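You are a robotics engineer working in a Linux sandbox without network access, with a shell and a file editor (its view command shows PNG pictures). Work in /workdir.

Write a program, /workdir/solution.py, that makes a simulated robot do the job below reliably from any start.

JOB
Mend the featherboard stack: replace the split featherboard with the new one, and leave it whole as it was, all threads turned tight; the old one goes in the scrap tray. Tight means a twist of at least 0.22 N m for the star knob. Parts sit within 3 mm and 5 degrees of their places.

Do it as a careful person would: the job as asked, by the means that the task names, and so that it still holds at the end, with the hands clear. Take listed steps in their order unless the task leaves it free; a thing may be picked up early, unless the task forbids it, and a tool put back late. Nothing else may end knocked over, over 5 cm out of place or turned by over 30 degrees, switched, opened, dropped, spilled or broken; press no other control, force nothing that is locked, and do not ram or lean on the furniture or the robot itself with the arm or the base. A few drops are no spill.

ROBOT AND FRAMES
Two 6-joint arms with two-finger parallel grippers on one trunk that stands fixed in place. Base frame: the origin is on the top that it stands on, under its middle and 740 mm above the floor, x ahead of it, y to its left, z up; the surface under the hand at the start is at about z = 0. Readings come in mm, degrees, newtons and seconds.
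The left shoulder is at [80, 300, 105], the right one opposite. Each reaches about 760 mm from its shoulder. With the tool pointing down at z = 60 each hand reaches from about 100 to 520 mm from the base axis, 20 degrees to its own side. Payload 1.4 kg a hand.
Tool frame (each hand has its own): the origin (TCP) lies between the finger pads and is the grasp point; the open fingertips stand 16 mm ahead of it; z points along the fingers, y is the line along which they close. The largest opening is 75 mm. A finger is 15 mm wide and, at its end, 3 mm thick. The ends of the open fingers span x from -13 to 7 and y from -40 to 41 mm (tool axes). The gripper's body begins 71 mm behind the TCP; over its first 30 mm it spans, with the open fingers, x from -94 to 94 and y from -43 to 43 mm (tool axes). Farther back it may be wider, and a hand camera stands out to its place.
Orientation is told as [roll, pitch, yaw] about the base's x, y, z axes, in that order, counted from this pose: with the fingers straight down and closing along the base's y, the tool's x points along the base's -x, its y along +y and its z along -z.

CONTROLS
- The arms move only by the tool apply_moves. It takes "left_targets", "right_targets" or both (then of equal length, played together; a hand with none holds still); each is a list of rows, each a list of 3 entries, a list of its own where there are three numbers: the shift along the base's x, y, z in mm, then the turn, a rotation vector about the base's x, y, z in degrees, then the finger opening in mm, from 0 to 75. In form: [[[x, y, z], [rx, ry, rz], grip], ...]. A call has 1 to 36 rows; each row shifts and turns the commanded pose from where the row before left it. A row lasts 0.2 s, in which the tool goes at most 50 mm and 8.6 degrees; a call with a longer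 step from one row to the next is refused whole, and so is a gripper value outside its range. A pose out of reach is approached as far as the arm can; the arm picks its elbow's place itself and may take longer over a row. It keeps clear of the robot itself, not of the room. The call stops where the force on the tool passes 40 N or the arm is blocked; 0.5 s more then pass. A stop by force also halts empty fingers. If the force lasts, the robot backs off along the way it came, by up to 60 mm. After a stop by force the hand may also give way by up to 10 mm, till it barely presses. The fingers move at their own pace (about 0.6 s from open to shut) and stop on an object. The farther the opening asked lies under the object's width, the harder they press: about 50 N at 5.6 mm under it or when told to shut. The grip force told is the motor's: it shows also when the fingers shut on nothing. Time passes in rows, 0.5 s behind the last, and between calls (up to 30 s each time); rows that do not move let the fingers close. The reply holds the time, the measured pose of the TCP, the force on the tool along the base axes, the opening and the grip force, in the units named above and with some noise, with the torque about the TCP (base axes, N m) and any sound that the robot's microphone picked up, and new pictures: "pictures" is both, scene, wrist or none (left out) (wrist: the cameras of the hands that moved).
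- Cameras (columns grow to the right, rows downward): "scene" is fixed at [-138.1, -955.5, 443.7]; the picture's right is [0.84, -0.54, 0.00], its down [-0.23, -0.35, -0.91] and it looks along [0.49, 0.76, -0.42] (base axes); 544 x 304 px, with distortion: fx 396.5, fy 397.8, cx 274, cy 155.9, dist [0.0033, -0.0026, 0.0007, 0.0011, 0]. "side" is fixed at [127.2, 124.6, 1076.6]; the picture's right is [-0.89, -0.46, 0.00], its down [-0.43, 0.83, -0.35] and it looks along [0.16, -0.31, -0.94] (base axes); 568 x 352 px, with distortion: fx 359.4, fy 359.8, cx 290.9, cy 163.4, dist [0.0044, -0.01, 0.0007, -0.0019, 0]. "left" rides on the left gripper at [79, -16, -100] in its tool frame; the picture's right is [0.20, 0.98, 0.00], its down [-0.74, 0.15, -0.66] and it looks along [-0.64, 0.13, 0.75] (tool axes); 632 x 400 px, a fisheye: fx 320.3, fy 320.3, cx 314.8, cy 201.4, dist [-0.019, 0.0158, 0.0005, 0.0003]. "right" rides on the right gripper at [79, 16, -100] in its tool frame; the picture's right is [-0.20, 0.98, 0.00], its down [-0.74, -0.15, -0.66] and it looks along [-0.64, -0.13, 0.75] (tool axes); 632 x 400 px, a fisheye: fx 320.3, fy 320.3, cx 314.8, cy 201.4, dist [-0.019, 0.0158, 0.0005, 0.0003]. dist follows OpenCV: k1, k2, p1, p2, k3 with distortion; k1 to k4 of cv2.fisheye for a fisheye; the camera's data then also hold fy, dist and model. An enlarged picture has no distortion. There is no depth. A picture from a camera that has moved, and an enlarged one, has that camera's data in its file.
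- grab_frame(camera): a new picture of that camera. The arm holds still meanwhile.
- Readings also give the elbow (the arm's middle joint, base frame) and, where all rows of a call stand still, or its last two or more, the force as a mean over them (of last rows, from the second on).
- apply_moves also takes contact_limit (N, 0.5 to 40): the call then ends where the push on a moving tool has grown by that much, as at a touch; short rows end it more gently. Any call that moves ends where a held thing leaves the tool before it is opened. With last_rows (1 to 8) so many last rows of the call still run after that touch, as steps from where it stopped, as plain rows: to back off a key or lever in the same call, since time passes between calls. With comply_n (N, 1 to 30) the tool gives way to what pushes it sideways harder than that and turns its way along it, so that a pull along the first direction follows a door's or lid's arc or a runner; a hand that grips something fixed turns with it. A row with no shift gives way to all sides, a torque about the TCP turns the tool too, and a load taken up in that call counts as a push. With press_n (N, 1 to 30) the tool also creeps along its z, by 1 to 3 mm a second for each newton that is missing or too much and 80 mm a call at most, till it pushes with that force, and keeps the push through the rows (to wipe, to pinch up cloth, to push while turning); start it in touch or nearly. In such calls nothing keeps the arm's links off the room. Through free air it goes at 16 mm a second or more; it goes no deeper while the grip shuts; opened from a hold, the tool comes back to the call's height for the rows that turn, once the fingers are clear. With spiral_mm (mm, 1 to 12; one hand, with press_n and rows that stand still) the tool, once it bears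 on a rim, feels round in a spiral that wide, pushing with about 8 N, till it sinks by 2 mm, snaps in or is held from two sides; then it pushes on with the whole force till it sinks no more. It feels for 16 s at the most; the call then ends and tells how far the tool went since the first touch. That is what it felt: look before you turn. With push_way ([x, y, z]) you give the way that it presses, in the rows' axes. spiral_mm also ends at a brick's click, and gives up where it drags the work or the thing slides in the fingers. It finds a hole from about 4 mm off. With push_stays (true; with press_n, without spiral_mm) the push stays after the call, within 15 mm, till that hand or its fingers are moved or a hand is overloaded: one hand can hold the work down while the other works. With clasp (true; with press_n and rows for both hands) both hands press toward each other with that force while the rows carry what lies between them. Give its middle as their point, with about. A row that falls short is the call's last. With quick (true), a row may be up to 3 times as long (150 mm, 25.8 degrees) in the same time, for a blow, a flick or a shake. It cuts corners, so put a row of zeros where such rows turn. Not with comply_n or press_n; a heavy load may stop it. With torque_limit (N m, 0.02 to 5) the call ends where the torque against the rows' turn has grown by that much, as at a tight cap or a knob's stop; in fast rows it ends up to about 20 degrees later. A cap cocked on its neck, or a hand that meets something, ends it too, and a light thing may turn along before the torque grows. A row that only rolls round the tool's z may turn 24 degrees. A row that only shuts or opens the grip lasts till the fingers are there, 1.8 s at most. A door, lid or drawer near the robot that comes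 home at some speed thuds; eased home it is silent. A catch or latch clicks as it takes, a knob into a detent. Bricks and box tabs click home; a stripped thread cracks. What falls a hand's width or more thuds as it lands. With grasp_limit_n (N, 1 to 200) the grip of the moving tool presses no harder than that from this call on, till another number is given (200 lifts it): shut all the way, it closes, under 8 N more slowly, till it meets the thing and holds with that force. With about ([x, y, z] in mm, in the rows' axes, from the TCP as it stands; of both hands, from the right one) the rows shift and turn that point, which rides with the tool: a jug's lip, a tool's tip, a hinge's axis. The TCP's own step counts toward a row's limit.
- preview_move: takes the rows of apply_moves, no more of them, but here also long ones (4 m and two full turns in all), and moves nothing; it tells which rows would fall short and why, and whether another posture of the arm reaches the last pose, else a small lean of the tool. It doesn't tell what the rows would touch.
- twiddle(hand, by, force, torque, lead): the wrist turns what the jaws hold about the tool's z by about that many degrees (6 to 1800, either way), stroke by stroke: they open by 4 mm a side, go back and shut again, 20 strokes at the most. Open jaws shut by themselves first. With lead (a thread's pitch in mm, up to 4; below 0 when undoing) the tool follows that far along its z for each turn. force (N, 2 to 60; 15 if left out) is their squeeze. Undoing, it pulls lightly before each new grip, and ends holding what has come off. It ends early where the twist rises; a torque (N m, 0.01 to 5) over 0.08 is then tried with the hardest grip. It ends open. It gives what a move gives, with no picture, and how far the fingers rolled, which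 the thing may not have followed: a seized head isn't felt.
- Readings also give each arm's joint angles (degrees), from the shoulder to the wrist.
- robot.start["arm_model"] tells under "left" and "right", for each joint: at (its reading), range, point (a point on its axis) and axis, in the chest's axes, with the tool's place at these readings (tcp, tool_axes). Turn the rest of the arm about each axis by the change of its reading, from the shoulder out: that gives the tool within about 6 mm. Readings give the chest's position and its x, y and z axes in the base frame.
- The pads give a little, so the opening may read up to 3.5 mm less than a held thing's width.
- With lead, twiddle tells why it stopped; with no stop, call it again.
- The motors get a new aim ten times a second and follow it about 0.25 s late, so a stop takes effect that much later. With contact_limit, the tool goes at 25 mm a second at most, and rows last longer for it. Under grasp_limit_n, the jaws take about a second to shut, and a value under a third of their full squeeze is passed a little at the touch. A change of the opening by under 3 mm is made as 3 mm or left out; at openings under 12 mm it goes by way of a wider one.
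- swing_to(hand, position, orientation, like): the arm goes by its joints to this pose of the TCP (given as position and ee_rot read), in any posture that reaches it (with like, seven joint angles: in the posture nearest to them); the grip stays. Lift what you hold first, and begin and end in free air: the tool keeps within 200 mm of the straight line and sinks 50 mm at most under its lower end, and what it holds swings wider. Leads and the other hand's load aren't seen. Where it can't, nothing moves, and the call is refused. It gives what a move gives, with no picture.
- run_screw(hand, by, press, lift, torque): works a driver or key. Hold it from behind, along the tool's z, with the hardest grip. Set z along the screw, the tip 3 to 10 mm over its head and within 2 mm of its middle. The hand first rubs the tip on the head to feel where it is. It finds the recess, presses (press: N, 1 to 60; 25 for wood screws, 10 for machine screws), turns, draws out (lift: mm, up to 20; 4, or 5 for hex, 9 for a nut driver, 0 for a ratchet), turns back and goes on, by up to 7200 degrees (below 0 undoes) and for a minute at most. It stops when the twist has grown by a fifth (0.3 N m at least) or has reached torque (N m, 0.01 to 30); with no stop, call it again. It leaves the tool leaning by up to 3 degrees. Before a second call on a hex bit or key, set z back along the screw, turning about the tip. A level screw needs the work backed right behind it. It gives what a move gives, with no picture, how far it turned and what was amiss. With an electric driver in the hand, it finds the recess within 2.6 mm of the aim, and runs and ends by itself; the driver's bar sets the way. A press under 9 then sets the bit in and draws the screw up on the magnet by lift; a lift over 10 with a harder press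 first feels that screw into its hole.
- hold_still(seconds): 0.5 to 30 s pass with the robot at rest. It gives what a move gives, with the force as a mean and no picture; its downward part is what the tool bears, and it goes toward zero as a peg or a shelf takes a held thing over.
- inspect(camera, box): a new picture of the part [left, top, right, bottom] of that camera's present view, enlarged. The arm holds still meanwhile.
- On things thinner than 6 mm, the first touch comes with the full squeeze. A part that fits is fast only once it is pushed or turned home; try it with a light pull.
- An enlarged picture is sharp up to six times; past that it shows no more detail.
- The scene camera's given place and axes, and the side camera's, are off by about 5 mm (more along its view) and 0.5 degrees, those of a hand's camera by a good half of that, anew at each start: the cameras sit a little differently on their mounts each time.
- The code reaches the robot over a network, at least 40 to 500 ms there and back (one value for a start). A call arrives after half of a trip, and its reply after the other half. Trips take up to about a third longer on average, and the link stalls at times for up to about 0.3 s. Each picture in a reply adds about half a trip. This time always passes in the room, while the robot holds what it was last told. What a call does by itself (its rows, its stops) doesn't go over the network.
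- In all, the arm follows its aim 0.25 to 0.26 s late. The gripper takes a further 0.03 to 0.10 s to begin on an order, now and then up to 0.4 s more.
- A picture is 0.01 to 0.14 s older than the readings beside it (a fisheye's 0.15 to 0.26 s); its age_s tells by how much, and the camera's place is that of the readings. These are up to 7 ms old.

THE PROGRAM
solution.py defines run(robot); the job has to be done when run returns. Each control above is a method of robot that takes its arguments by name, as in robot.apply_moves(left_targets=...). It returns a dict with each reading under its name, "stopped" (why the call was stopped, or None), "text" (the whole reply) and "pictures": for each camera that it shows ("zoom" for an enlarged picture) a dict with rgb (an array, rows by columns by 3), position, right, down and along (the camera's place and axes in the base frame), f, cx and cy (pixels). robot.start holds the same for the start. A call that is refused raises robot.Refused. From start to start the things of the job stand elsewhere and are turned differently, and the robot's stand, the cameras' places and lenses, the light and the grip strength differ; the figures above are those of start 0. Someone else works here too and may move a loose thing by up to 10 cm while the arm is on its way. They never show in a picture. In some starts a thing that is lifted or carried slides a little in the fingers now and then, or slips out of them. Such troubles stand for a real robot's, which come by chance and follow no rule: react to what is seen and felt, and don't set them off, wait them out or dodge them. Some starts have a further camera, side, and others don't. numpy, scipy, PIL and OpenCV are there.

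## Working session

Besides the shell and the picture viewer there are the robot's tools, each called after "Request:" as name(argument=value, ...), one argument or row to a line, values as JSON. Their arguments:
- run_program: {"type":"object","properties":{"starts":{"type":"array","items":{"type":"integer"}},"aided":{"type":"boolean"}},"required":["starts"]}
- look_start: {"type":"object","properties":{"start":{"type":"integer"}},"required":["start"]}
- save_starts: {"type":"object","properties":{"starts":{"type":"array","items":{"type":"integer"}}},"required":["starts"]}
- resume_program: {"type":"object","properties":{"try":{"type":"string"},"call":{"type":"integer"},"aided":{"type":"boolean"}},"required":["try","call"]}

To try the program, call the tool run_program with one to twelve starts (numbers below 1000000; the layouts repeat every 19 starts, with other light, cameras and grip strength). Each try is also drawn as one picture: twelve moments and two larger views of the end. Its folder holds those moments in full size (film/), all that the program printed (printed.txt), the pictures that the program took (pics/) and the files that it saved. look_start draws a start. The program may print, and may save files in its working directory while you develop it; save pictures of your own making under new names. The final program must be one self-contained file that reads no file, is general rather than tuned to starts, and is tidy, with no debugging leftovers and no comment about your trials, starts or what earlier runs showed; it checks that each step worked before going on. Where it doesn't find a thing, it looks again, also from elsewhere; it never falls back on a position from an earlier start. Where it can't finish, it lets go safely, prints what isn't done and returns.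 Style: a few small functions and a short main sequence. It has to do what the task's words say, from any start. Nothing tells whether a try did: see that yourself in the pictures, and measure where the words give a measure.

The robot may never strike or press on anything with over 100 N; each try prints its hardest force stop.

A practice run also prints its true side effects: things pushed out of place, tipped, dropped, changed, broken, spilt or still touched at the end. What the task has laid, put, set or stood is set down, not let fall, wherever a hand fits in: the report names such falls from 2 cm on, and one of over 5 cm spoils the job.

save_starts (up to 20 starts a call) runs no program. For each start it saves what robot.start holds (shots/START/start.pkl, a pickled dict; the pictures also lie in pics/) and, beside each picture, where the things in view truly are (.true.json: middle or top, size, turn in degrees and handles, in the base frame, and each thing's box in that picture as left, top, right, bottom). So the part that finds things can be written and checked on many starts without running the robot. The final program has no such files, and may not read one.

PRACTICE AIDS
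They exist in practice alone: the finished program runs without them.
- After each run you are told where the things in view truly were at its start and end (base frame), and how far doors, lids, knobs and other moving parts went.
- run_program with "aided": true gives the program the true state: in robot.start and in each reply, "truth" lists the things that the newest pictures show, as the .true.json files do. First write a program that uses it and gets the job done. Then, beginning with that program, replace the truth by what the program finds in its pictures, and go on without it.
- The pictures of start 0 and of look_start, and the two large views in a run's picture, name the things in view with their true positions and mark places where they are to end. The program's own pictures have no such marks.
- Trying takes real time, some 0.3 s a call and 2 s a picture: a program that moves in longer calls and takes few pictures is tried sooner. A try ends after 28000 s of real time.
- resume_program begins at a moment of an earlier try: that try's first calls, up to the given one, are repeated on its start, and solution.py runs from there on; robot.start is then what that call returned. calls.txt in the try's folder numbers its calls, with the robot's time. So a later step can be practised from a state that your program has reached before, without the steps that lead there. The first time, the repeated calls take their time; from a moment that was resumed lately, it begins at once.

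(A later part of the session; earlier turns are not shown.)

View /workdir/runs/032_start10/film.png

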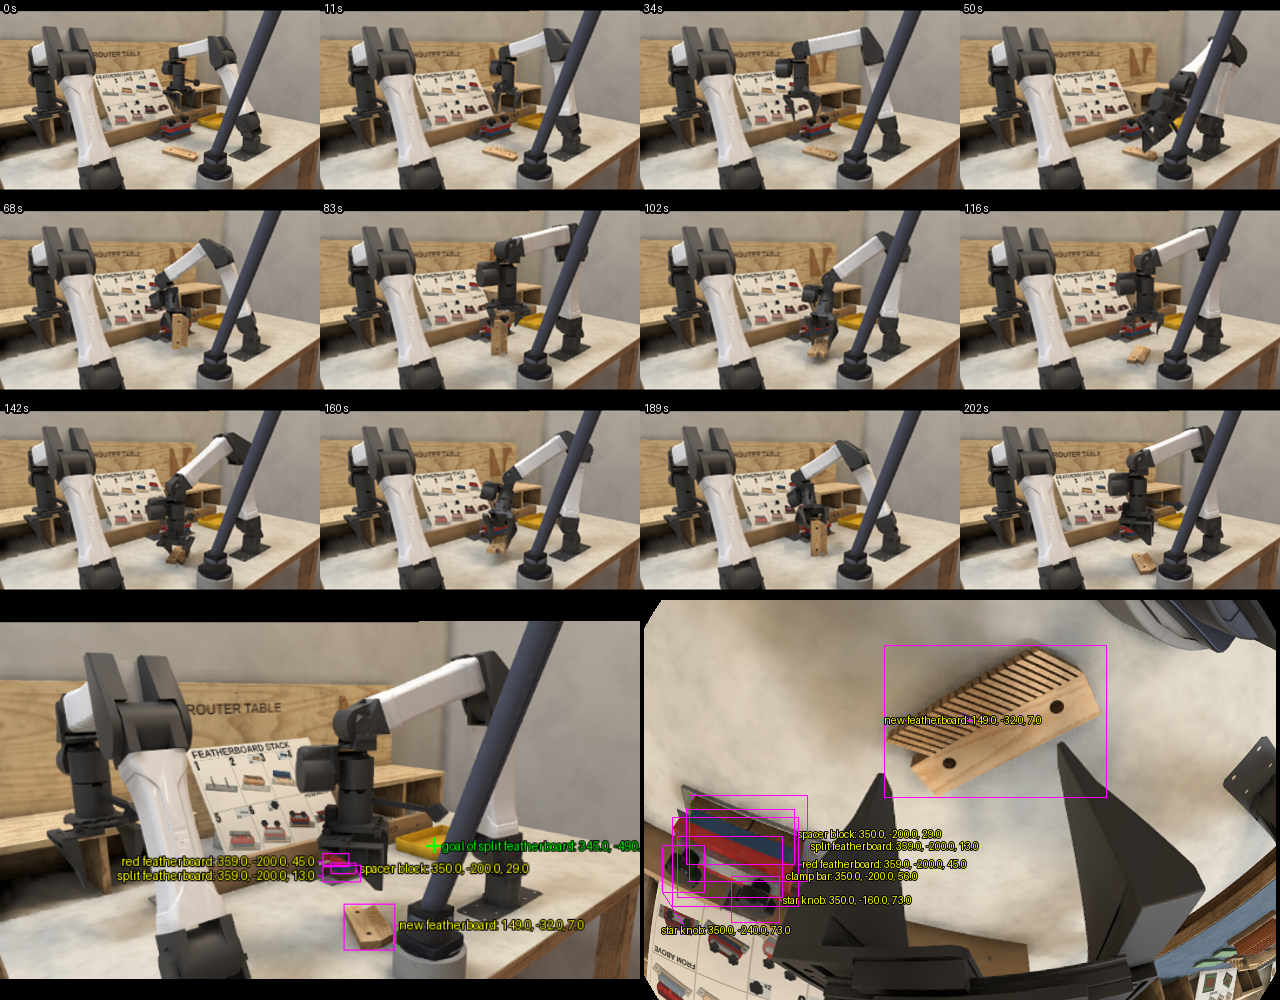

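```bash
cd /workdir && ls && wc -l src/*.py && cat mk.sh && cat src/a_core.py
```

```text
__pycache__
dev
mk.sh
pics
runs
shots
solution.py
src
src_old1
src_old2
src_old3
src_old4
src_old5
start0
v
   665 src/a_core.py
   582 src/b_find.py
   473 src/c_job.py
    26 src/x0.py
    45 src/x1.py
    14 src/x10.py
    25 src/x11.py
    20 src/x12.py
    36 src/x13.py
    22 src/x14.py
    28 src/x2.py
    24 src/x3.py
    43 src/x4.py
    16 src/x5.py
    19 src/x6.py
    45 src/x7.py
    24 src/x8.py
    33 src/x9.py
    44 src/y_drop.py
   138 src/z_dbg.py
  2322 total
#!/bin/bash
cd /workdir/src; cat "$@" > ../solution.py; python3 -m py_compile ../solution.py
"""Mend the featherboard stack: swap the split featherboard for the new one.

All planning is in the station's frame: the origin is on the table midway between the two studs,
x points to the fence, y along it, z up.  The arms' readings are off by degrees, so each hand
camera matches the edges of a model of the station and its parts, and a Kalman filter turns
these matches into joint offsets.
"""
from collections import namedtuple
from contextlib import suppress
from copy import copy
from functools import lru_cache
from itertools import product

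import cv2
import numpy as np
from scipy.linalg import block_diag
from scipy.ndimage import maximum_filter, maximum_filter1d
from scipy.spatial import ConvexHull
from scipy.spatial.transform import Rotation


class Trouble(Exception):
    """A step that could not be finished."""


# ---------------------------------------------------------------- poses (mm, degrees)

DOWN = np.diag([-1.0, 1.0, -1.0])
inv = np.linalg.inv
norm = np.linalg.norm
RANDOM = np.random.default_rng(0)


def unit(v):
    return v / (norm(v, axis=-1, keepdims=True) + 1e-12)


def turn(vector):
    return cv2.Rodrigues(np.radians(np.asarray(vector, float)))[0]


def pose(position=(0, 0, 0), yaw=0.0, axes=None):
    T = np.eye(4)
    T[:3, :3] = turn([0, 0, yaw]) if axes is None else axes
    T[:3, 3] = position
    return T


def hand_pose(position, yaw=0.0, pitch=0.0, roll=0.0):
    return pose(position, axes=turn([0, 0, yaw]) @ turn([0, pitch, 0]) @ turn([roll, 0, 0]) @ DOWN)


def hand_angles(T):
    """Yaw, pitch and roll of a hand."""
    return Rotation.from_matrix(T[:3, :3] @ DOWN).as_euler('xyz', degrees=True)[::-1]


def carry(T, points):
    return np.asarray(points, float) @ T[:3, :3].T + T[:3, 3]


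def nudge(step, about=(0, 0, 0)):
    """The motion that shifts by step[:3] and turns by step[3:] about a point."""
    R = turn(step[3:])
    return pose(about - R @ about + step[:3], axes=R)


def gap(A, B):
    """Shift and turn that lead from pose B to pose A."""
    return np.r_[A[:3, 3] - B[:3, 3], Rotation.from_matrix(A[:3, :3] @ B[:3, :3].T).as_rotvec(degrees=True)]


def raised(T, by):
    return pose((0, 0, by)) @ T


def at_height(T, z):
    return raised(T, z - T[2, 3])


def backed(T, by):
    return T @ pose((0, 0, -by))


def apart(A, B):
    return norm((A - B)[:2, 3])


def yaw_of(T):
    return np.degrees(np.arctan2(T[1, 0], T[0, 0]))


def tilt_of(T):
    return np.degrees(np.arccos(np.clip(T[2, 2], -1, 1)))


def wrap(angle):
    return (angle + 180) % 360 - 180


def circle(radius, count):
    angles = np.arange(count) * 2 * np.pi / count
    return radius * np.c_[np.cos(angles), np.sin(angles), 0 * angles]


# ---------------------------------------------------------------- shapes

COLOURS = dict(table=(185, 180, 170), insert=(62, 62, 68), red=(160, 42, 40), black=(28, 28, 30),
               blue=(50, 80, 122), wood=(200, 165, 125), old=(100, 76, 54), metal=(140, 140, 142),
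               yellow=(190, 140, 20), fence=(150, 119, 86), finger=(45, 45, 45), hole=(30, 20, 16))
DARK = ('black', 'finger', 'red', 'old', 'blue', 'insert')


class Solid:
    """A convex body: its face planes, and points with directions along its edges."""

    def __init__(self, corners, colour, step=3.0):
        self.corners = corners = np.asarray(corners, float)
        self.colour, self.centre = colour, corners.mean(0)
        self.radius = norm(corners - self.centre, axis=1).max()
        hull = ConvexHull(corners)
        self.planes = np.unique(hull.equations.round(5) + 0.0, axis=0)
        points, ways = [], []
        for i, face in enumerate(hull.simplices):
            for k, j in enumerate(hull.neighbors[i]):
                a, b = corners[np.delete(face, k)]
                if j > i and hull.equations[i, :3] @ hull.equations[j, :3] < 0.9999 and norm(b - a) > 0.5:
                    n = max(1, round(norm(b - a) / step))
                    points += [a + (b - a) * (t + 0.5) / n for t in range(n)]
                    ways += [unit(b - a)] * n
        self.points, self.ways = np.array(points), np.array(ways)


def skin(corners, count):
    """Points spread evenly over the convex hull of the corners, and its normals there."""
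    hull = ConvexHull(corners)
    triangles = corners[hull.simplices]
    area = norm(np.cross(triangles[:, 1] - triangles[:, 0], triangles[:, 2] - triangles[:, 0]), axis=1).cumsum()
    k = np.searchsorted(area, (np.arange(count) + 0.5) / count * area[-1])
    return np.einsum('ni,nij->nj', RANDOM.dirichlet((1, 1, 1), count), triangles[k]), hull.equations[k, :3]


def prism(outline, z0, z1, colour, step=3.0):
    return Solid([(x, y, z) for x, y in outline for z in (z0, z1)], colour, step)


def block(x0, x1, y0, y1, z0, z1, colour, step=3.0):
    return prism([(x0, y0), (x1, y0), (x1, y1), (x0, y1)], z0, z1, colour, step)


def disc(x, y, radius, z0, z1, colour, sides=16):
    return prism(circle(radius / np.cos(np.pi / sides), sides)[:, :2] + (x, y), z0, z1, colour)


STUDS = (-40, 40)
STUD_TOP = 75.0
SHOULDER = 55.0  # the height at which the studs' threads meet their thicker shanks
HOLE = 4.75
FENCE = 95.6
TRAY_FLOOR = 4.0
TIP = 18.5  # how far ahead of the tool's origin the fingers touch


def holes(top):
    return [disc(0, y, HOLE, top - 1, top + 0.05, 'hole') for y in STUDS]


def board_shape(colour):
    comb = [(12, -65), (38, -46.8), (38, 65.3), (12, 46)]
    return [block(-20, 12, -65, 65, 0, 14, colour), prism(comb, 0, 14, colour)] + holes(14)


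def strip_shape(width, length, height, colour):
    return [block(-width / 2, width / 2, -length / 2, length / 2, 0, height, colour)] + holes(height)


def knob_shape():
    quarter = [(19.9, 2.3), (18.4, 4.4), (13, 7.5)]
    lobes = [(sx * k * x, sy * k * y, z) for x, y in quarter for sx in (-1, 1) for sy in (-1, 1)
             for k, z in ((0.8, 13.1), (1, 14.6), (1, 25), (0.92, 27))]
    return [Solid(carry(pose(yaw=a), lobes), 'black') for a in (30, 90, 150)] + [disc(0, 0, 9.2, 0, 16, 'black', 12)]


def station_shape():
    fence = [block(FENCE, 115, 26.3 * s, 330 * s, 0, 61, 'fence', 6) for s in (-1, 1)]
    studs = [disc(0, y, 3.85, 5, STUD_TOP - 0.5, 'metal', 12) for y in STUDS]
    return [block(28.9, 95.7, -110.1, 110.1, -1, 0.1, 'insert'), disc(71, 0, 21, -1, 0.2, 'red', 32),
            disc(71, 0, 10.9, -1, 0.3, 'black', 20), block(-20.2, 20, -87.5, 87.5, 0, 6, 'metal')] + fence + studs


def tray_shape():
    def ring(inset, z):
        x, y = 62.5 - inset, 100 - inset
        half = [(x, 11 - y), (x, y - 11), (x - 11, y), (11 - x, y)]
        return [(s * a, s * b, z) for s in (1, -1) for a, b in half]

    rings = np.array([ring(0, 31.2), ring(3, 31.2), ring(5, 0), ring(8, 0)])
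    walls = [Solid(np.r_[rings[:, k], rings[:, k - 1]], 'yellow', 5) for k in range(8)]
    return walls + [Solid(ring(6, 0) + ring(6, TRAY_FLOOR), 'yellow', 500)]


def finger_shape(opening, margin=0.0):
    """Both fingers in the tool's frame, from their cross-sections: z, far x, inner y, outer y."""
    cuts = [(16 + 2 * margin, -5, -0.35, 2.65), (-9.8, -27.2, 0.25, 7.1), (-52.9, -67.2, 3.4, 25.2)]
    if margin:
        cuts.append((-66, -67.2, 3.4, 25.2))
    rings = [[(x, y + opening / 2, z) for x in (far - margin, 6.7 + margin) for y in (inner - margin, outer + margin)]
             for z, far, inner, outer in cuts]
    return [Solid(np.array(a + b) * (1, side, 1), 'finger', 1.5) for side in (-1, 1) for a, b in zip(rings, rings[1:])]


PALM = block(-80, 12, -95, 95, -100, -59, 'finger', 10)  # what the gripper's body may hide from its camera


@lru_cache
def hand_points(opening):
    """Points all over the hand, in the tool's frame: the fingers and their heels, the body, the wrist and the camera."""
    heels = [(-94, 7, side * (opening / 2 + 2), side * (opening / 2 + 26), -72, -51.5) for side in (-1, 1)]
    rest = [(-50, 25, -45, 45, -100, -60), (-35, 35, -35, 35, -200, -100), (25, 100, -38, 38, -125, -90)]
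    solids = finger_shape(opening) + [block(*sides, 'finger', 8) for sides in heels + rest]
    return np.vstack([points for s in solids for points in (s.corners, s.points, skin(s.corners, 150)[0])]) + (0, 0, TIP - 16)


FIXED = np.zeros(6)
SEATED = np.array([0.7, 0.7, 0, 0, 0, 0.7])
THREADED = np.array([0.2, 0.2, 2, 0, 0, 12])
LYING = np.array([4, 4, 0, 0, 0, 4])
HELD = np.array([1, 0.7, 0, 0, 0, 0.5])
ABOUT_LEVEL = np.array([4, 4, 2, 1, 1, 4])
ASKEW = np.array([4, 4, 4, 5, 5, 5])


class Thing:
    """A shape at a pose: in the station's frame, or in the tool's while an arm holds it.

    slack tells how far it may be from that pose, as shifts and turns in that frame's axes.
    rests are the poses in which it can lie on a table; twins are the turns after which it looks the same."""

    def __init__(self, name, solids, T=None, slack=FIXED, holder=None, ups=((0, 0, 1),), twins=((0, 0, 0),)):
        self.name, self.solids, self.T, self.slack, self.holder = name, solids, T, slack, holder
        self.colour = solids[0].colour
        self.corners = np.vstack([s.corners for s in solids])
        self.points = np.vstack([s.points for s in solids])
        self.low, self.high = self.corners.min(0), self.corners.max(0)
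        self.middle, self.size = (self.low + self.high) / 2, norm(self.high - self.low)
        self.rests = [self.resting(unit(np.array(up, float))) for up in ups]
        self.twins = [nudge(np.r_[0, 0, 0, twin], self.middle) for twin in twins]
        self.match, self.edges, self.missed = 0.0, 0, False

    def resting(self, up):
        axis = unit(np.cross(up, (0, 0, 1))) if up[:2].round(6).any() else np.array([1, 0, 0])
        return pose((0, 0, -(self.corners @ up).min()), axes=turn(axis * np.degrees(np.arccos(up[2]))))

    def place(self):
        return self.holder.pose() @ self.T if self.holder else self.T

    def centre(self):
        return carry(self.place(), self.middle)

    def bottom(self):
        return carry(self.place(), self.corners)[:, 2].min()

    def lay(self, T, slack):
        self.T, self.slack, self.holder, self.missed = T, slack, None, False

    def loose(self):
        return self.holder is None and self.slack[0] > 2

    def seen(self):
        return self.edges >= 15 and self.match > 0.58

    def texture(self, shot):
        """From -1 to 1, how far the pattern on the thing bears its pose out."""
        return 0.0

    def frozen(self):
        still = copy(self)
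        still.lay(self.place(), FIXED)
        return still


# ---------------------------------------------------------------- matching shapes to pictures

class View:
    """A picture with its lens."""

    def __init__(self, picture):
        self.image = picture['rgb'].astype(np.float32)
        self.f, self.centre = picture['f'], np.array([picture['cx'], picture['cy']])
        self.fisheye = picture['dist'] if picture.get('model') == 'fisheye' else None

    def project(self, P):
        if self.fisheye is None:
            return P[:, :2] / np.maximum(P[:, 2:], 1e-3) * self.f + self.centre
        r = np.hypot(P[:, 0], P[:, 1]) + 1e-9
        angle = np.arctan2(r, P[:, 2])
        bent = angle * np.polyval([*self.fisheye[::-1], 1], angle ** 2)
        return P[:, :2] * (bent / r)[:, None] * self.f + self.centre

    def rays(self, pixels):
        """The directions that these pixels of a fisheye picture look in."""
        off = (pixels - self.centre) / self.f
        angle = norm(off, axis=1) + 1e-9
        return np.c_[off * (np.sin(angle) / angle)[:, None], np.cos(angle)]

    def shows(self, P):
        size = np.array(self.image.shape[1::-1])
        pixel = self.project(P)
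        return (P[:, 2] > 15) & (pixel > 4).all(1) & (pixel < size - 5).all(1) & (norm(pixel - size / 2, axis=1) < 0.56 * size[0])

    def sample(self, pixels):
        if pixels.size == 0:
            return np.zeros((*pixels.shape[:-1], 3))
        return cv2.remap(self.image, pixels.astype(np.float32), None, cv2.INTER_LINEAR, borderMode=cv2.BORDER_REPLICATE)


Shot = namedtuple('Shot', 'arm view screens')  # a picture, the arm that took it, and what may hide things in it


def cast(scene, rays):
    """For rays from the camera: the distance to the first solid hit, its index (or -1) and the face's normal."""
    depth, hit, normal = np.full(len(rays), np.inf), np.full(len(rays), -1), np.zeros((len(rays), 3))
    for i, (solid, T) in enumerate(scene):
        centre, normals = carry(T, solid.centre), solid.planes[:, :3] @ T[:3, :3].T
        near = np.flatnonzero((rays @ centre) ** 2 > centre @ centre - solid.radius ** 2)
        slope = rays[near] @ normals.T + 1e-12
        reach = (normals @ T[:3, 3] - solid.planes[:, 3]) / slope
        entries = np.where(slope < 0, reach, -np.inf)
        entry = entries.max(1)
        first = (entry < np.where(slope > 0, reach, np.inf).min(1)) & (entry > 0) & (entry < depth[near])
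        depth[near[first]], hit[near[first]], normal[near[first]] = entry[first], i, normals[entries[first].argmax(1)]
    return depth, hit, normal


class Edges:
    """The edge points of things that a camera should see, with the contrast expected across each."""

    def __init__(self, view, camera, things, screens=()):
        bodies = [(thing, inv(camera) @ thing.place()) for thing in [*things, *screens]]
        scene = [(solid, T) for thing, T in bodies for solid in thing.solids]
        owners = np.array([k for k, thing in enumerate(things) for _ in thing.solids])
        drawn = scene[:len(owners)]
        P = np.vstack([carry(T, solid.points) for solid, T in drawn])
        way = np.vstack([solid.ways @ T[:3, :3].T for solid, T in drawn])
        own = np.concatenate([np.full(len(solid.points), i) for i, (solid, _) in enumerate(drawn)])
        keep = view.shows(P) & (np.abs((unit(P) * way).sum(1)) < 0.95)
        P, way, own = P[keep], way[keep], own[keep]

        aside = unit(np.cross(P, way))
        rays = np.r_[unit(P) - aside * 1.6 / view.f, unit(P) + aside * 1.6 / view.f]
        depth, hit, normal = (a.reshape(2, len(P), *a.shape[1:]) for a in cast(scene, rays))
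        beyond = depth - norm(P, axis=1)
        names = np.array([solid.colour for solid, _ in scene] + ['table'])[hit]
        crease = names[0] == names[1]
        keep = (((hit == own) & (np.abs(beyond) < 4)).any(0) & ~((hit != own) & (beyond < -2.5)).any(0)
                & ~(crease & ((normal[0] * normal[1]).sum(1) > 0.75)))
< truncated lines 396-424 >
...ls = self.pixel[:, None] + np.arange(-reach - 2, reach + 3)[:, None] * self.across[:, None]
        line = sum(self.view.sample(pixels + k * self.along[:, None]) for k in range(-2, 3)) / 5
        before, after = (line[:, :-4] + line[:, 1:-3]) / 2, (line[:, 3:-1] + line[:, 4:]) / 2
        contrast = (after - before) / (after + before + 30)
        contrast -= self.shading[:, None] * contrast.mean(2, keepdims=True)
        agree = np.clip(((unit(contrast) * unit(self.contrast)[:, None]).sum(2) - 0.2) / 0.6, 0, 1)
        size = norm(contrast, axis=2) * np.where(self.unsigned[:, None], 1, agree)
        usual = np.where(self.unsigned, 0.08, 0.04 + 0.25 * norm(self.contrast, axis=1))[:, None]
        return size ** 2 / (size ** 2 + usual ** 2), norm(after - before, axis=2)

    def offsets(self, reach):
        """The offset of the likeliest edge in the picture from each point, and its quality."""
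        quality, step = self.profiles(reach + 1)
        offset = np.arange(-reach, reach + 1)
        quality = quality[:, 1:-1] * (step[:, 1:-1] >= step[:, :-2]) * (step[:, 1:-1] > step[:, 2:])
        i, j = np.arange(len(step)), (quality * np.exp(-(offset / reach) ** 2)).argmax(1)
        a, b, c = step[i, j], step[i, j + 1], step[i, j + 2]
        return offset[j] + np.clip(0.5 * (a - c) / (a - 2 * b + c - 1e-6), -0.5, 0.5), quality[i, j]


def swarm(quality, start, slopes):
    """The step, in standard deviations, that lays the most points on edges; start and slopes are in pixels."""
    reach = quality.shape[1] // 2
    quality = quality - quality.mean(1, keepdims=True)
    rows, best = np.arange(len(quality)), np.zeros((1, slopes.shape[1]))
    for blur, spread in ((7, 1.2), (5, 0.4), (3, 0.15), (1, 0.06)):
        wide = maximum_filter1d(quality, blur, axis=1)
        wide[:, [0, -1]] = 0
        steps = best[RANDOM.integers(len(best), size=1500)] + RANDOM.normal(size=(1500, best.shape[1])) * spread
        steps = np.r_[best, steps]
        columns = np.clip(np.rint(start + steps @ slopes.T).astype(int) + reach, 0, 2 * reach)
        best = steps[np.argsort((steps ** 2).sum(1) - wide[rows, columns].sum(1))[:25]]
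    return best[0]


def linearise(shot, things):
    """The things' edges in a shot, and how they shift with the arm's errors and with the things' poses."""
    arm, camera = shot.arm, shot.arm.camera()
    edges = Edges(shot.view, camera, things, shot.screens)
    standing = np.array([thing.holder is None for thing in things])[edges.owner, None]
    by_arm = -edges.slopes(inv(camera), np.zeros(3)) @ arm.motions(camera[:3, 3]) * standing
    by_things = np.zeros((len(edges.P), len(things), 6))
    for k, thing in enumerate(things):
        mine = edges.owner == k
        if thing.slack.any() and mine.any():
            by_things[mine, k] = edges.slopes(inv(arm.mount if thing.holder else camera), carry(inv(camera), thing.centre()))[mine]
    return edges, by_arm, by_things.reshape(-1, 6 * len(things))


def fit(shots, things):
    """Correct the arm's errors in each shot, and the poses of the things, so that their edges lie on the pictures'."""
    spread = block_diag(*[np.linalg.cholesky(shot.arm.doubt) for shot in shots], *[np.diag(t.slack) for t in things])
    first, total = 9 * len(shots), np.zeros(len(spread))
    errors = [slice(k, k + 9) for k in range(0, first, 9)]
    poses = [slice(k, k + 6) for k in range(first, len(total), 6)]

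    def gather(measure):
        edges, by_arm, by_things = zip(*[linearise(shot, things) for shot in shots])
        columns = zip(*[(e.owner, e.crease, *measure(e)) for e in edges])
        return np.c_[block_diag(*by_arm), np.vstack(by_things)] @ spread, *map(np.concatenate, columns)

    def advance(step):
        total[:] += step
        step = spread @ step
        for shot, part in zip(shots, errors):
            shot.arm.error = shot.arm.error + step[part]
        for thing, part in zip(things, poses):
            thing.T = nudge(step[part], carry(thing.T, thing.middle)) @ thing.T

    slopes, owner, crease, quality, _ = gather(lambda edges: edges.profiles(45))
    firm = np.array([t.holder is None and t.slack.max() <= 1 for t in things])[owner]
    step = np.zeros(len(total))
    for mine, part in [(firm, slice(0, first))] + [(owner == k, part) for k, part in enumerate(poses)]:
        if mine.sum() > 15 and slopes[mine, part].any():
            step[part] = swarm((quality * np.where(crease, 0.3, 1)[:, None])[mine], slopes[mine] @ step, slopes[mine, part])
    advance(step)

    for reach in (7, 4, 3):
        slopes, owner, crease, offset, quality = gather(lambda edges: edges.offsets(reach))
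        step = np.zeros(len(total))
        for _ in range(6):
            miss = offset - slopes @ step
            weight = 0.4 * quality * np.where(crease, 0.3, 1) / (1 + (4 * miss / reach) ** 2) ** 2
            information = slopes.T @ (slopes * weight[:, None]) + np.eye(len(total))
            step = np.linalg.solve(information, slopes.T @ (weight * offset) - total)
        advance(step)
    for shot, part in zip(shots, errors):
        shot.arm.doubt = (spread @ inv(information) @ spread.T)[part, part]
    good = (quality > 0.35) & (np.abs(miss) < 1.6)
    for k, thing in enumerate(things):
        mine = (owner == k) & ~crease
        thing.edges, thing.match = mine.sum(), good[mine].sum() / max(mine.sum(), 1)


# ---------------------------------------------------------------- the arms

JOINTS = [0, 1, 3, 4, 5, 6]
WRIST = 3
CLOSE_UP = [160, 0, 470, 310]
OPEN = 75.0


class Arm:
    """One arm with its hand camera, moved in the station's frame with its learnt errors taken out."""

    def __init__(self, robot, side):
        self.robot, self.side, self.grip, self.awake = robot, side, OPEN, False
        model = robot.start['arm_model'][side]
        self.chest = pose(robot.start['chest position'], axes=np.array(robot.start['chest axes']).T)
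        self.axes, self.pivots = unit(np.array(model['axis'])[JOINTS]), np.array(model['point'])[JOINTS]
        self.zero, self.limits = np.array(model['at'])[JOINTS], np.array(model['range'])[JOINTS]
        self.tool = pose(model['tcp'], axes=Rotation.from_matrix(np.array(model['tool_axes']).T).as_matrix())
        self.base = np.eye(4)
        self.error = np.zeros(9)  # six joint offsets, then a shift of the whole arm
        self.doubt = np.diag([4, 0.7, 0.7, 3, 3, 3, 25, 25, 2]) ** 2.0
        self.take(robot.start)
        self.aim = self.last_look = self.joints  # aim: where the joints would come to rest in free air
        lens = robot.start['pictures'][side]
        self.lens = View(lens)
        axes = Rotation.from_matrix(np.array([lens['right'], lens['down'], lens['along']]).T).as_matrix()
        self.mount = inv(self.pose()) @ pose(lens['position'], axes=axes)

    def take(self, reply):
        roll, pitch, yaw = reply[self.side + '_ee_rot']
        read = hand_pose(reply[self.side + '_position'], yaw, pitch, roll)
        joints = np.array(reply[self.side + '_joint angles'])[JOINTS]
        self.joints = self.solve(self.pose(joints) @ inv(self.as_read(joints)) @ read, joints)
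        self.width, self.twist = reply[self.side + '_width'], reply[self.side + '_torque'][2]
        self.force = norm(reply[self.side + '_contact_force'])
        self.reply = reply

    def chain(self, joints, T):
        """The tool's pose for these joint angles with the chest at T, and the joints' axes and pivots."""
        axes, pivots = [], []
        for axis, pivot, angle in zip(self.axes, self.pivots, joints - self.zero):
            axes.append(T[:3, :3] @ axis)
            pivots.append(carry(T, pivot))
            T = T @ nudge(np.r_[0, 0, 0, axis * angle], pivot)
        return T @ self.tool, np.array(axes), np.array(pivots)

    def true_chain(self, joints):
        return self.chain(joints + self.error[:6], pose(self.error[6:]) @ self.base @ self.chest)

    def as_read(self, joints):
        return self.chain(joints, self.chest)[0]

    def pose(self, joints=None):
        return self.true_chain(self.joints if joints is None else joints)[0]

    def camera(self):
        return self.pose() @ self.mount

    def foot(self):
        return self.true_chain(self.joints)[2][0, :2]

    def bearing(self, target):
        out = target[:2, 3] - self.foot()
        return np.degrees(np.arctan2(out[1], out[0]))

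    def motions(self, point, joints=None):
        """How a point on the hand shifts and turns with each of the arm's errors."""
        _, axes, pivots = self.true_chain(self.joints if joints is None else joints)
        return np.c_[np.c_[np.radians(np.cross(axes, point - pivots)), axes].T, np.eye(6, 3)]

    def solve(self, target, joints):
        """The joint readings, near the given ones, at which the tool is truly at the target."""
        for _ in range(30):
            now = self.pose(joints)
            miss = gap(target, now)
            if np.abs(miss).max() < 0.02:
                break
            step = np.linalg.lstsq(self.motions(now[:3, 3], joints)[:, :6], miss, rcond=1e-4)[0]
            joints = joints + step * min(1, 25 / np.abs(step).max())
        return joints

    def room(self, target, leeway=0):
        """About the degrees that the joints have to spare at the target, if the fingers may lean outward by the leeway."""
        bearing, sign = self.bearing(target), self.axes[0, 2]
        wrist = wrap(bearing - hand_angles(target)[0])
        joints = self.solve(target, np.array([sign * (bearing - yaw_of(self.base)), 15, 95, 70, 90, sign * wrist]))
        if np.abs(gap(target, self.pose(joints))).max() > 0.1:
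            return -90.0
        tool, _, pivots = self.chain(joints, self.chest)
        off_foot = norm(backed(tool, 80)[:2, 3] - pivots[0, :2]) - np.interp(abs(wrist), (25, 45, 70, 110), (166, 134, 134, 164))
        joints[WRIST] -= leeway
        return min((joints - self.limits[:, 0]).min(), (self.limits[:, 1] - joints).min(), off_foot / 2)

    def spelt(self, T):
        """Position and angles of a hand pose, with the yaw on the side to which the wrist can turn."""
        yaw, pitch, roll = hand_angles(T)
        return np.r_[T[:3, 3], self.bearing(T) + wrap(yaw - self.bearing(T)), pitch, roll]

    def within_reach(self, target):
        """Joints for the target; where the wrist cannot bend that far, the fingers lean outward instead."""
        joints = self.solve(target, self.aim)
        for _ in range(8):
            over = min(joints[WRIST] - self.limits[WRIST, 1] + 1.5, 4)
            if over > 0.5:
                target = nudge(np.r_[0, 0, 0, -over * self.true_chain(joints)[1][WRIST]], target[:3, 3]) @ target
                joints = self.solve(target, joints)
        return joints

    def rows(self, targets, speed=25, spin=8):
        """Rows that lead the aim straight through the targets at so many mm and degrees a row."""
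        a, rows, longest = self.spelt(self.pose(self.aim)), [], 8.5 if spin <= 8 else 25
        for b in map(self.spelt, targets):
            count = int(max(norm((b - a)[:3]) / speed, np.abs((b - a)[3:]).sum() / spin)) + 1
            for c in np.linspace(a, b, count + 1)[1:]:
                before, self.aim = self.aim, self.within_reach(hand_pose(c[:3], *c[3:]))
                step = gap(self.as_read(self.aim), self.as_read(before))
                parts = int(max(norm(step[:3]) / 49, norm(step[3:]) / longest)) + 1
                rows += [[list(step[:3] / parts), list(step[3:] / parts), self.grip]] * parts
            a = b
        return rows

    def rest(self, grip=None):
        """A row that stands still, till the fingers are at a new opening if one is given."""
        self.grip = self.grip if grip is None else float(min(grip, OPEN))
        return [[[0, 0, 0], [0, 0, 0], self.grip]]

    def play(self, rows, **options):
        """Run rows; tell whether they ran to their end."""
        for k in range(0, len(rows), 36):
            try:
                self.take(self.robot.apply_moves(**{self.side + '_targets': rows[k:k + 36]}, **options))
            except self.robot.Refused as refusal:
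                self.reply = dict(self.reply, stopped=str(refusal))
            if 'out of reach' in self.reply['text']:
                self.reply = dict(self.reply, stopped='out of reach', text='')
            if self.reply['stopped']:
                self.aim = self.joints
                return False
        return True

    def learn_aim(self):
        """In free air, draw the aim toward the readings: only half way where friction may explain the gap."""
        lag = gap(self.pose(), self.pose(self.aim))
        self.aim = self.aim + (self.joints - self.aim) * (1 if max(norm(lag[:3]) / 3.5, norm(lag[3:]) / 2) > 1 else 0.5)

    def push(self, *targets, speed=6):
        """Move where something may be in the way; the soft arm then stays behind its aim."""
        if not self.play(self.rows(targets, speed) + self.rest()):
            raise Trouble(f'the {self.side} arm stopped short: {self.reply["stopped"]}')

    def go(self, *targets, speed=25):
        """Move through free air."""
        self.push(*targets, speed=speed)
        if self.force > 8 and norm(gap(self.pose(), targets[-1])[:3]) > 3:
            raise Trouble(f'something is in the way of the {self.side} arm')
        self.learn_aim()

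    def settle(self, target, within=0.7, tries=6):
        """Go to the target and work off what friction and sag leave over."""
        for _ in range(tries):
            miss = gap(target, self.pose())
            if norm(miss[:3]) < within and norm(miss[3:]) < within:
                break
            self.go(target, speed=12)

    def picture(self, box=CLOSE_UP):
        """An enlarged part of the hand camera's view, or without a box all of it."""
        drift = np.minimum(0.06 + 0.02 * np.abs(self.joints - self.last_look), 0.3)
        sag = norm((self.pose() - self.pose(self.last_look))[2, :3])  # the hand's weight bears on the wrist anew
        self.doubt = self.doubt + np.diag(np.r_[drift, 0.2, 0.2, 0.2] ** 2 + (sag * np.array([0, 0, 0, 2, 2, 1, 0, 0, 2])) ** 2)
        self.last_look = self.joints
        if box is None:
            return View(self.robot.grab_frame(camera=self.side)['pictures'][self.side])
        return View(self.robot.inspect(camera=self.side, box=box)['pictures']['zoom'])

    def hand(self):
        return Thing('hand', finger_shape(self.width, 1.5) + [PALM], np.eye(4), holder=self)

    def find_mount(self):
        """Learn where the camera sits on the hand from the outline of the fingers."""
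        view = self.picture([180, 90, 450, 360])
        palm = Thing('palm', [block(-80, 30, -95, 95, -100, -50, 'finger', 100)], np.eye(4), holder=self)
        for slack in (3, 3, 1):
            fingers = Thing('fingers', finger_shape(self.width), np.eye(4), np.repeat([slack, 0.1], 3), self)
            fit([Shot(self, view, [palm])], [fingers])
            self.mount = inv(fingers.T) @ self.mount
        return fingers.seen()
```

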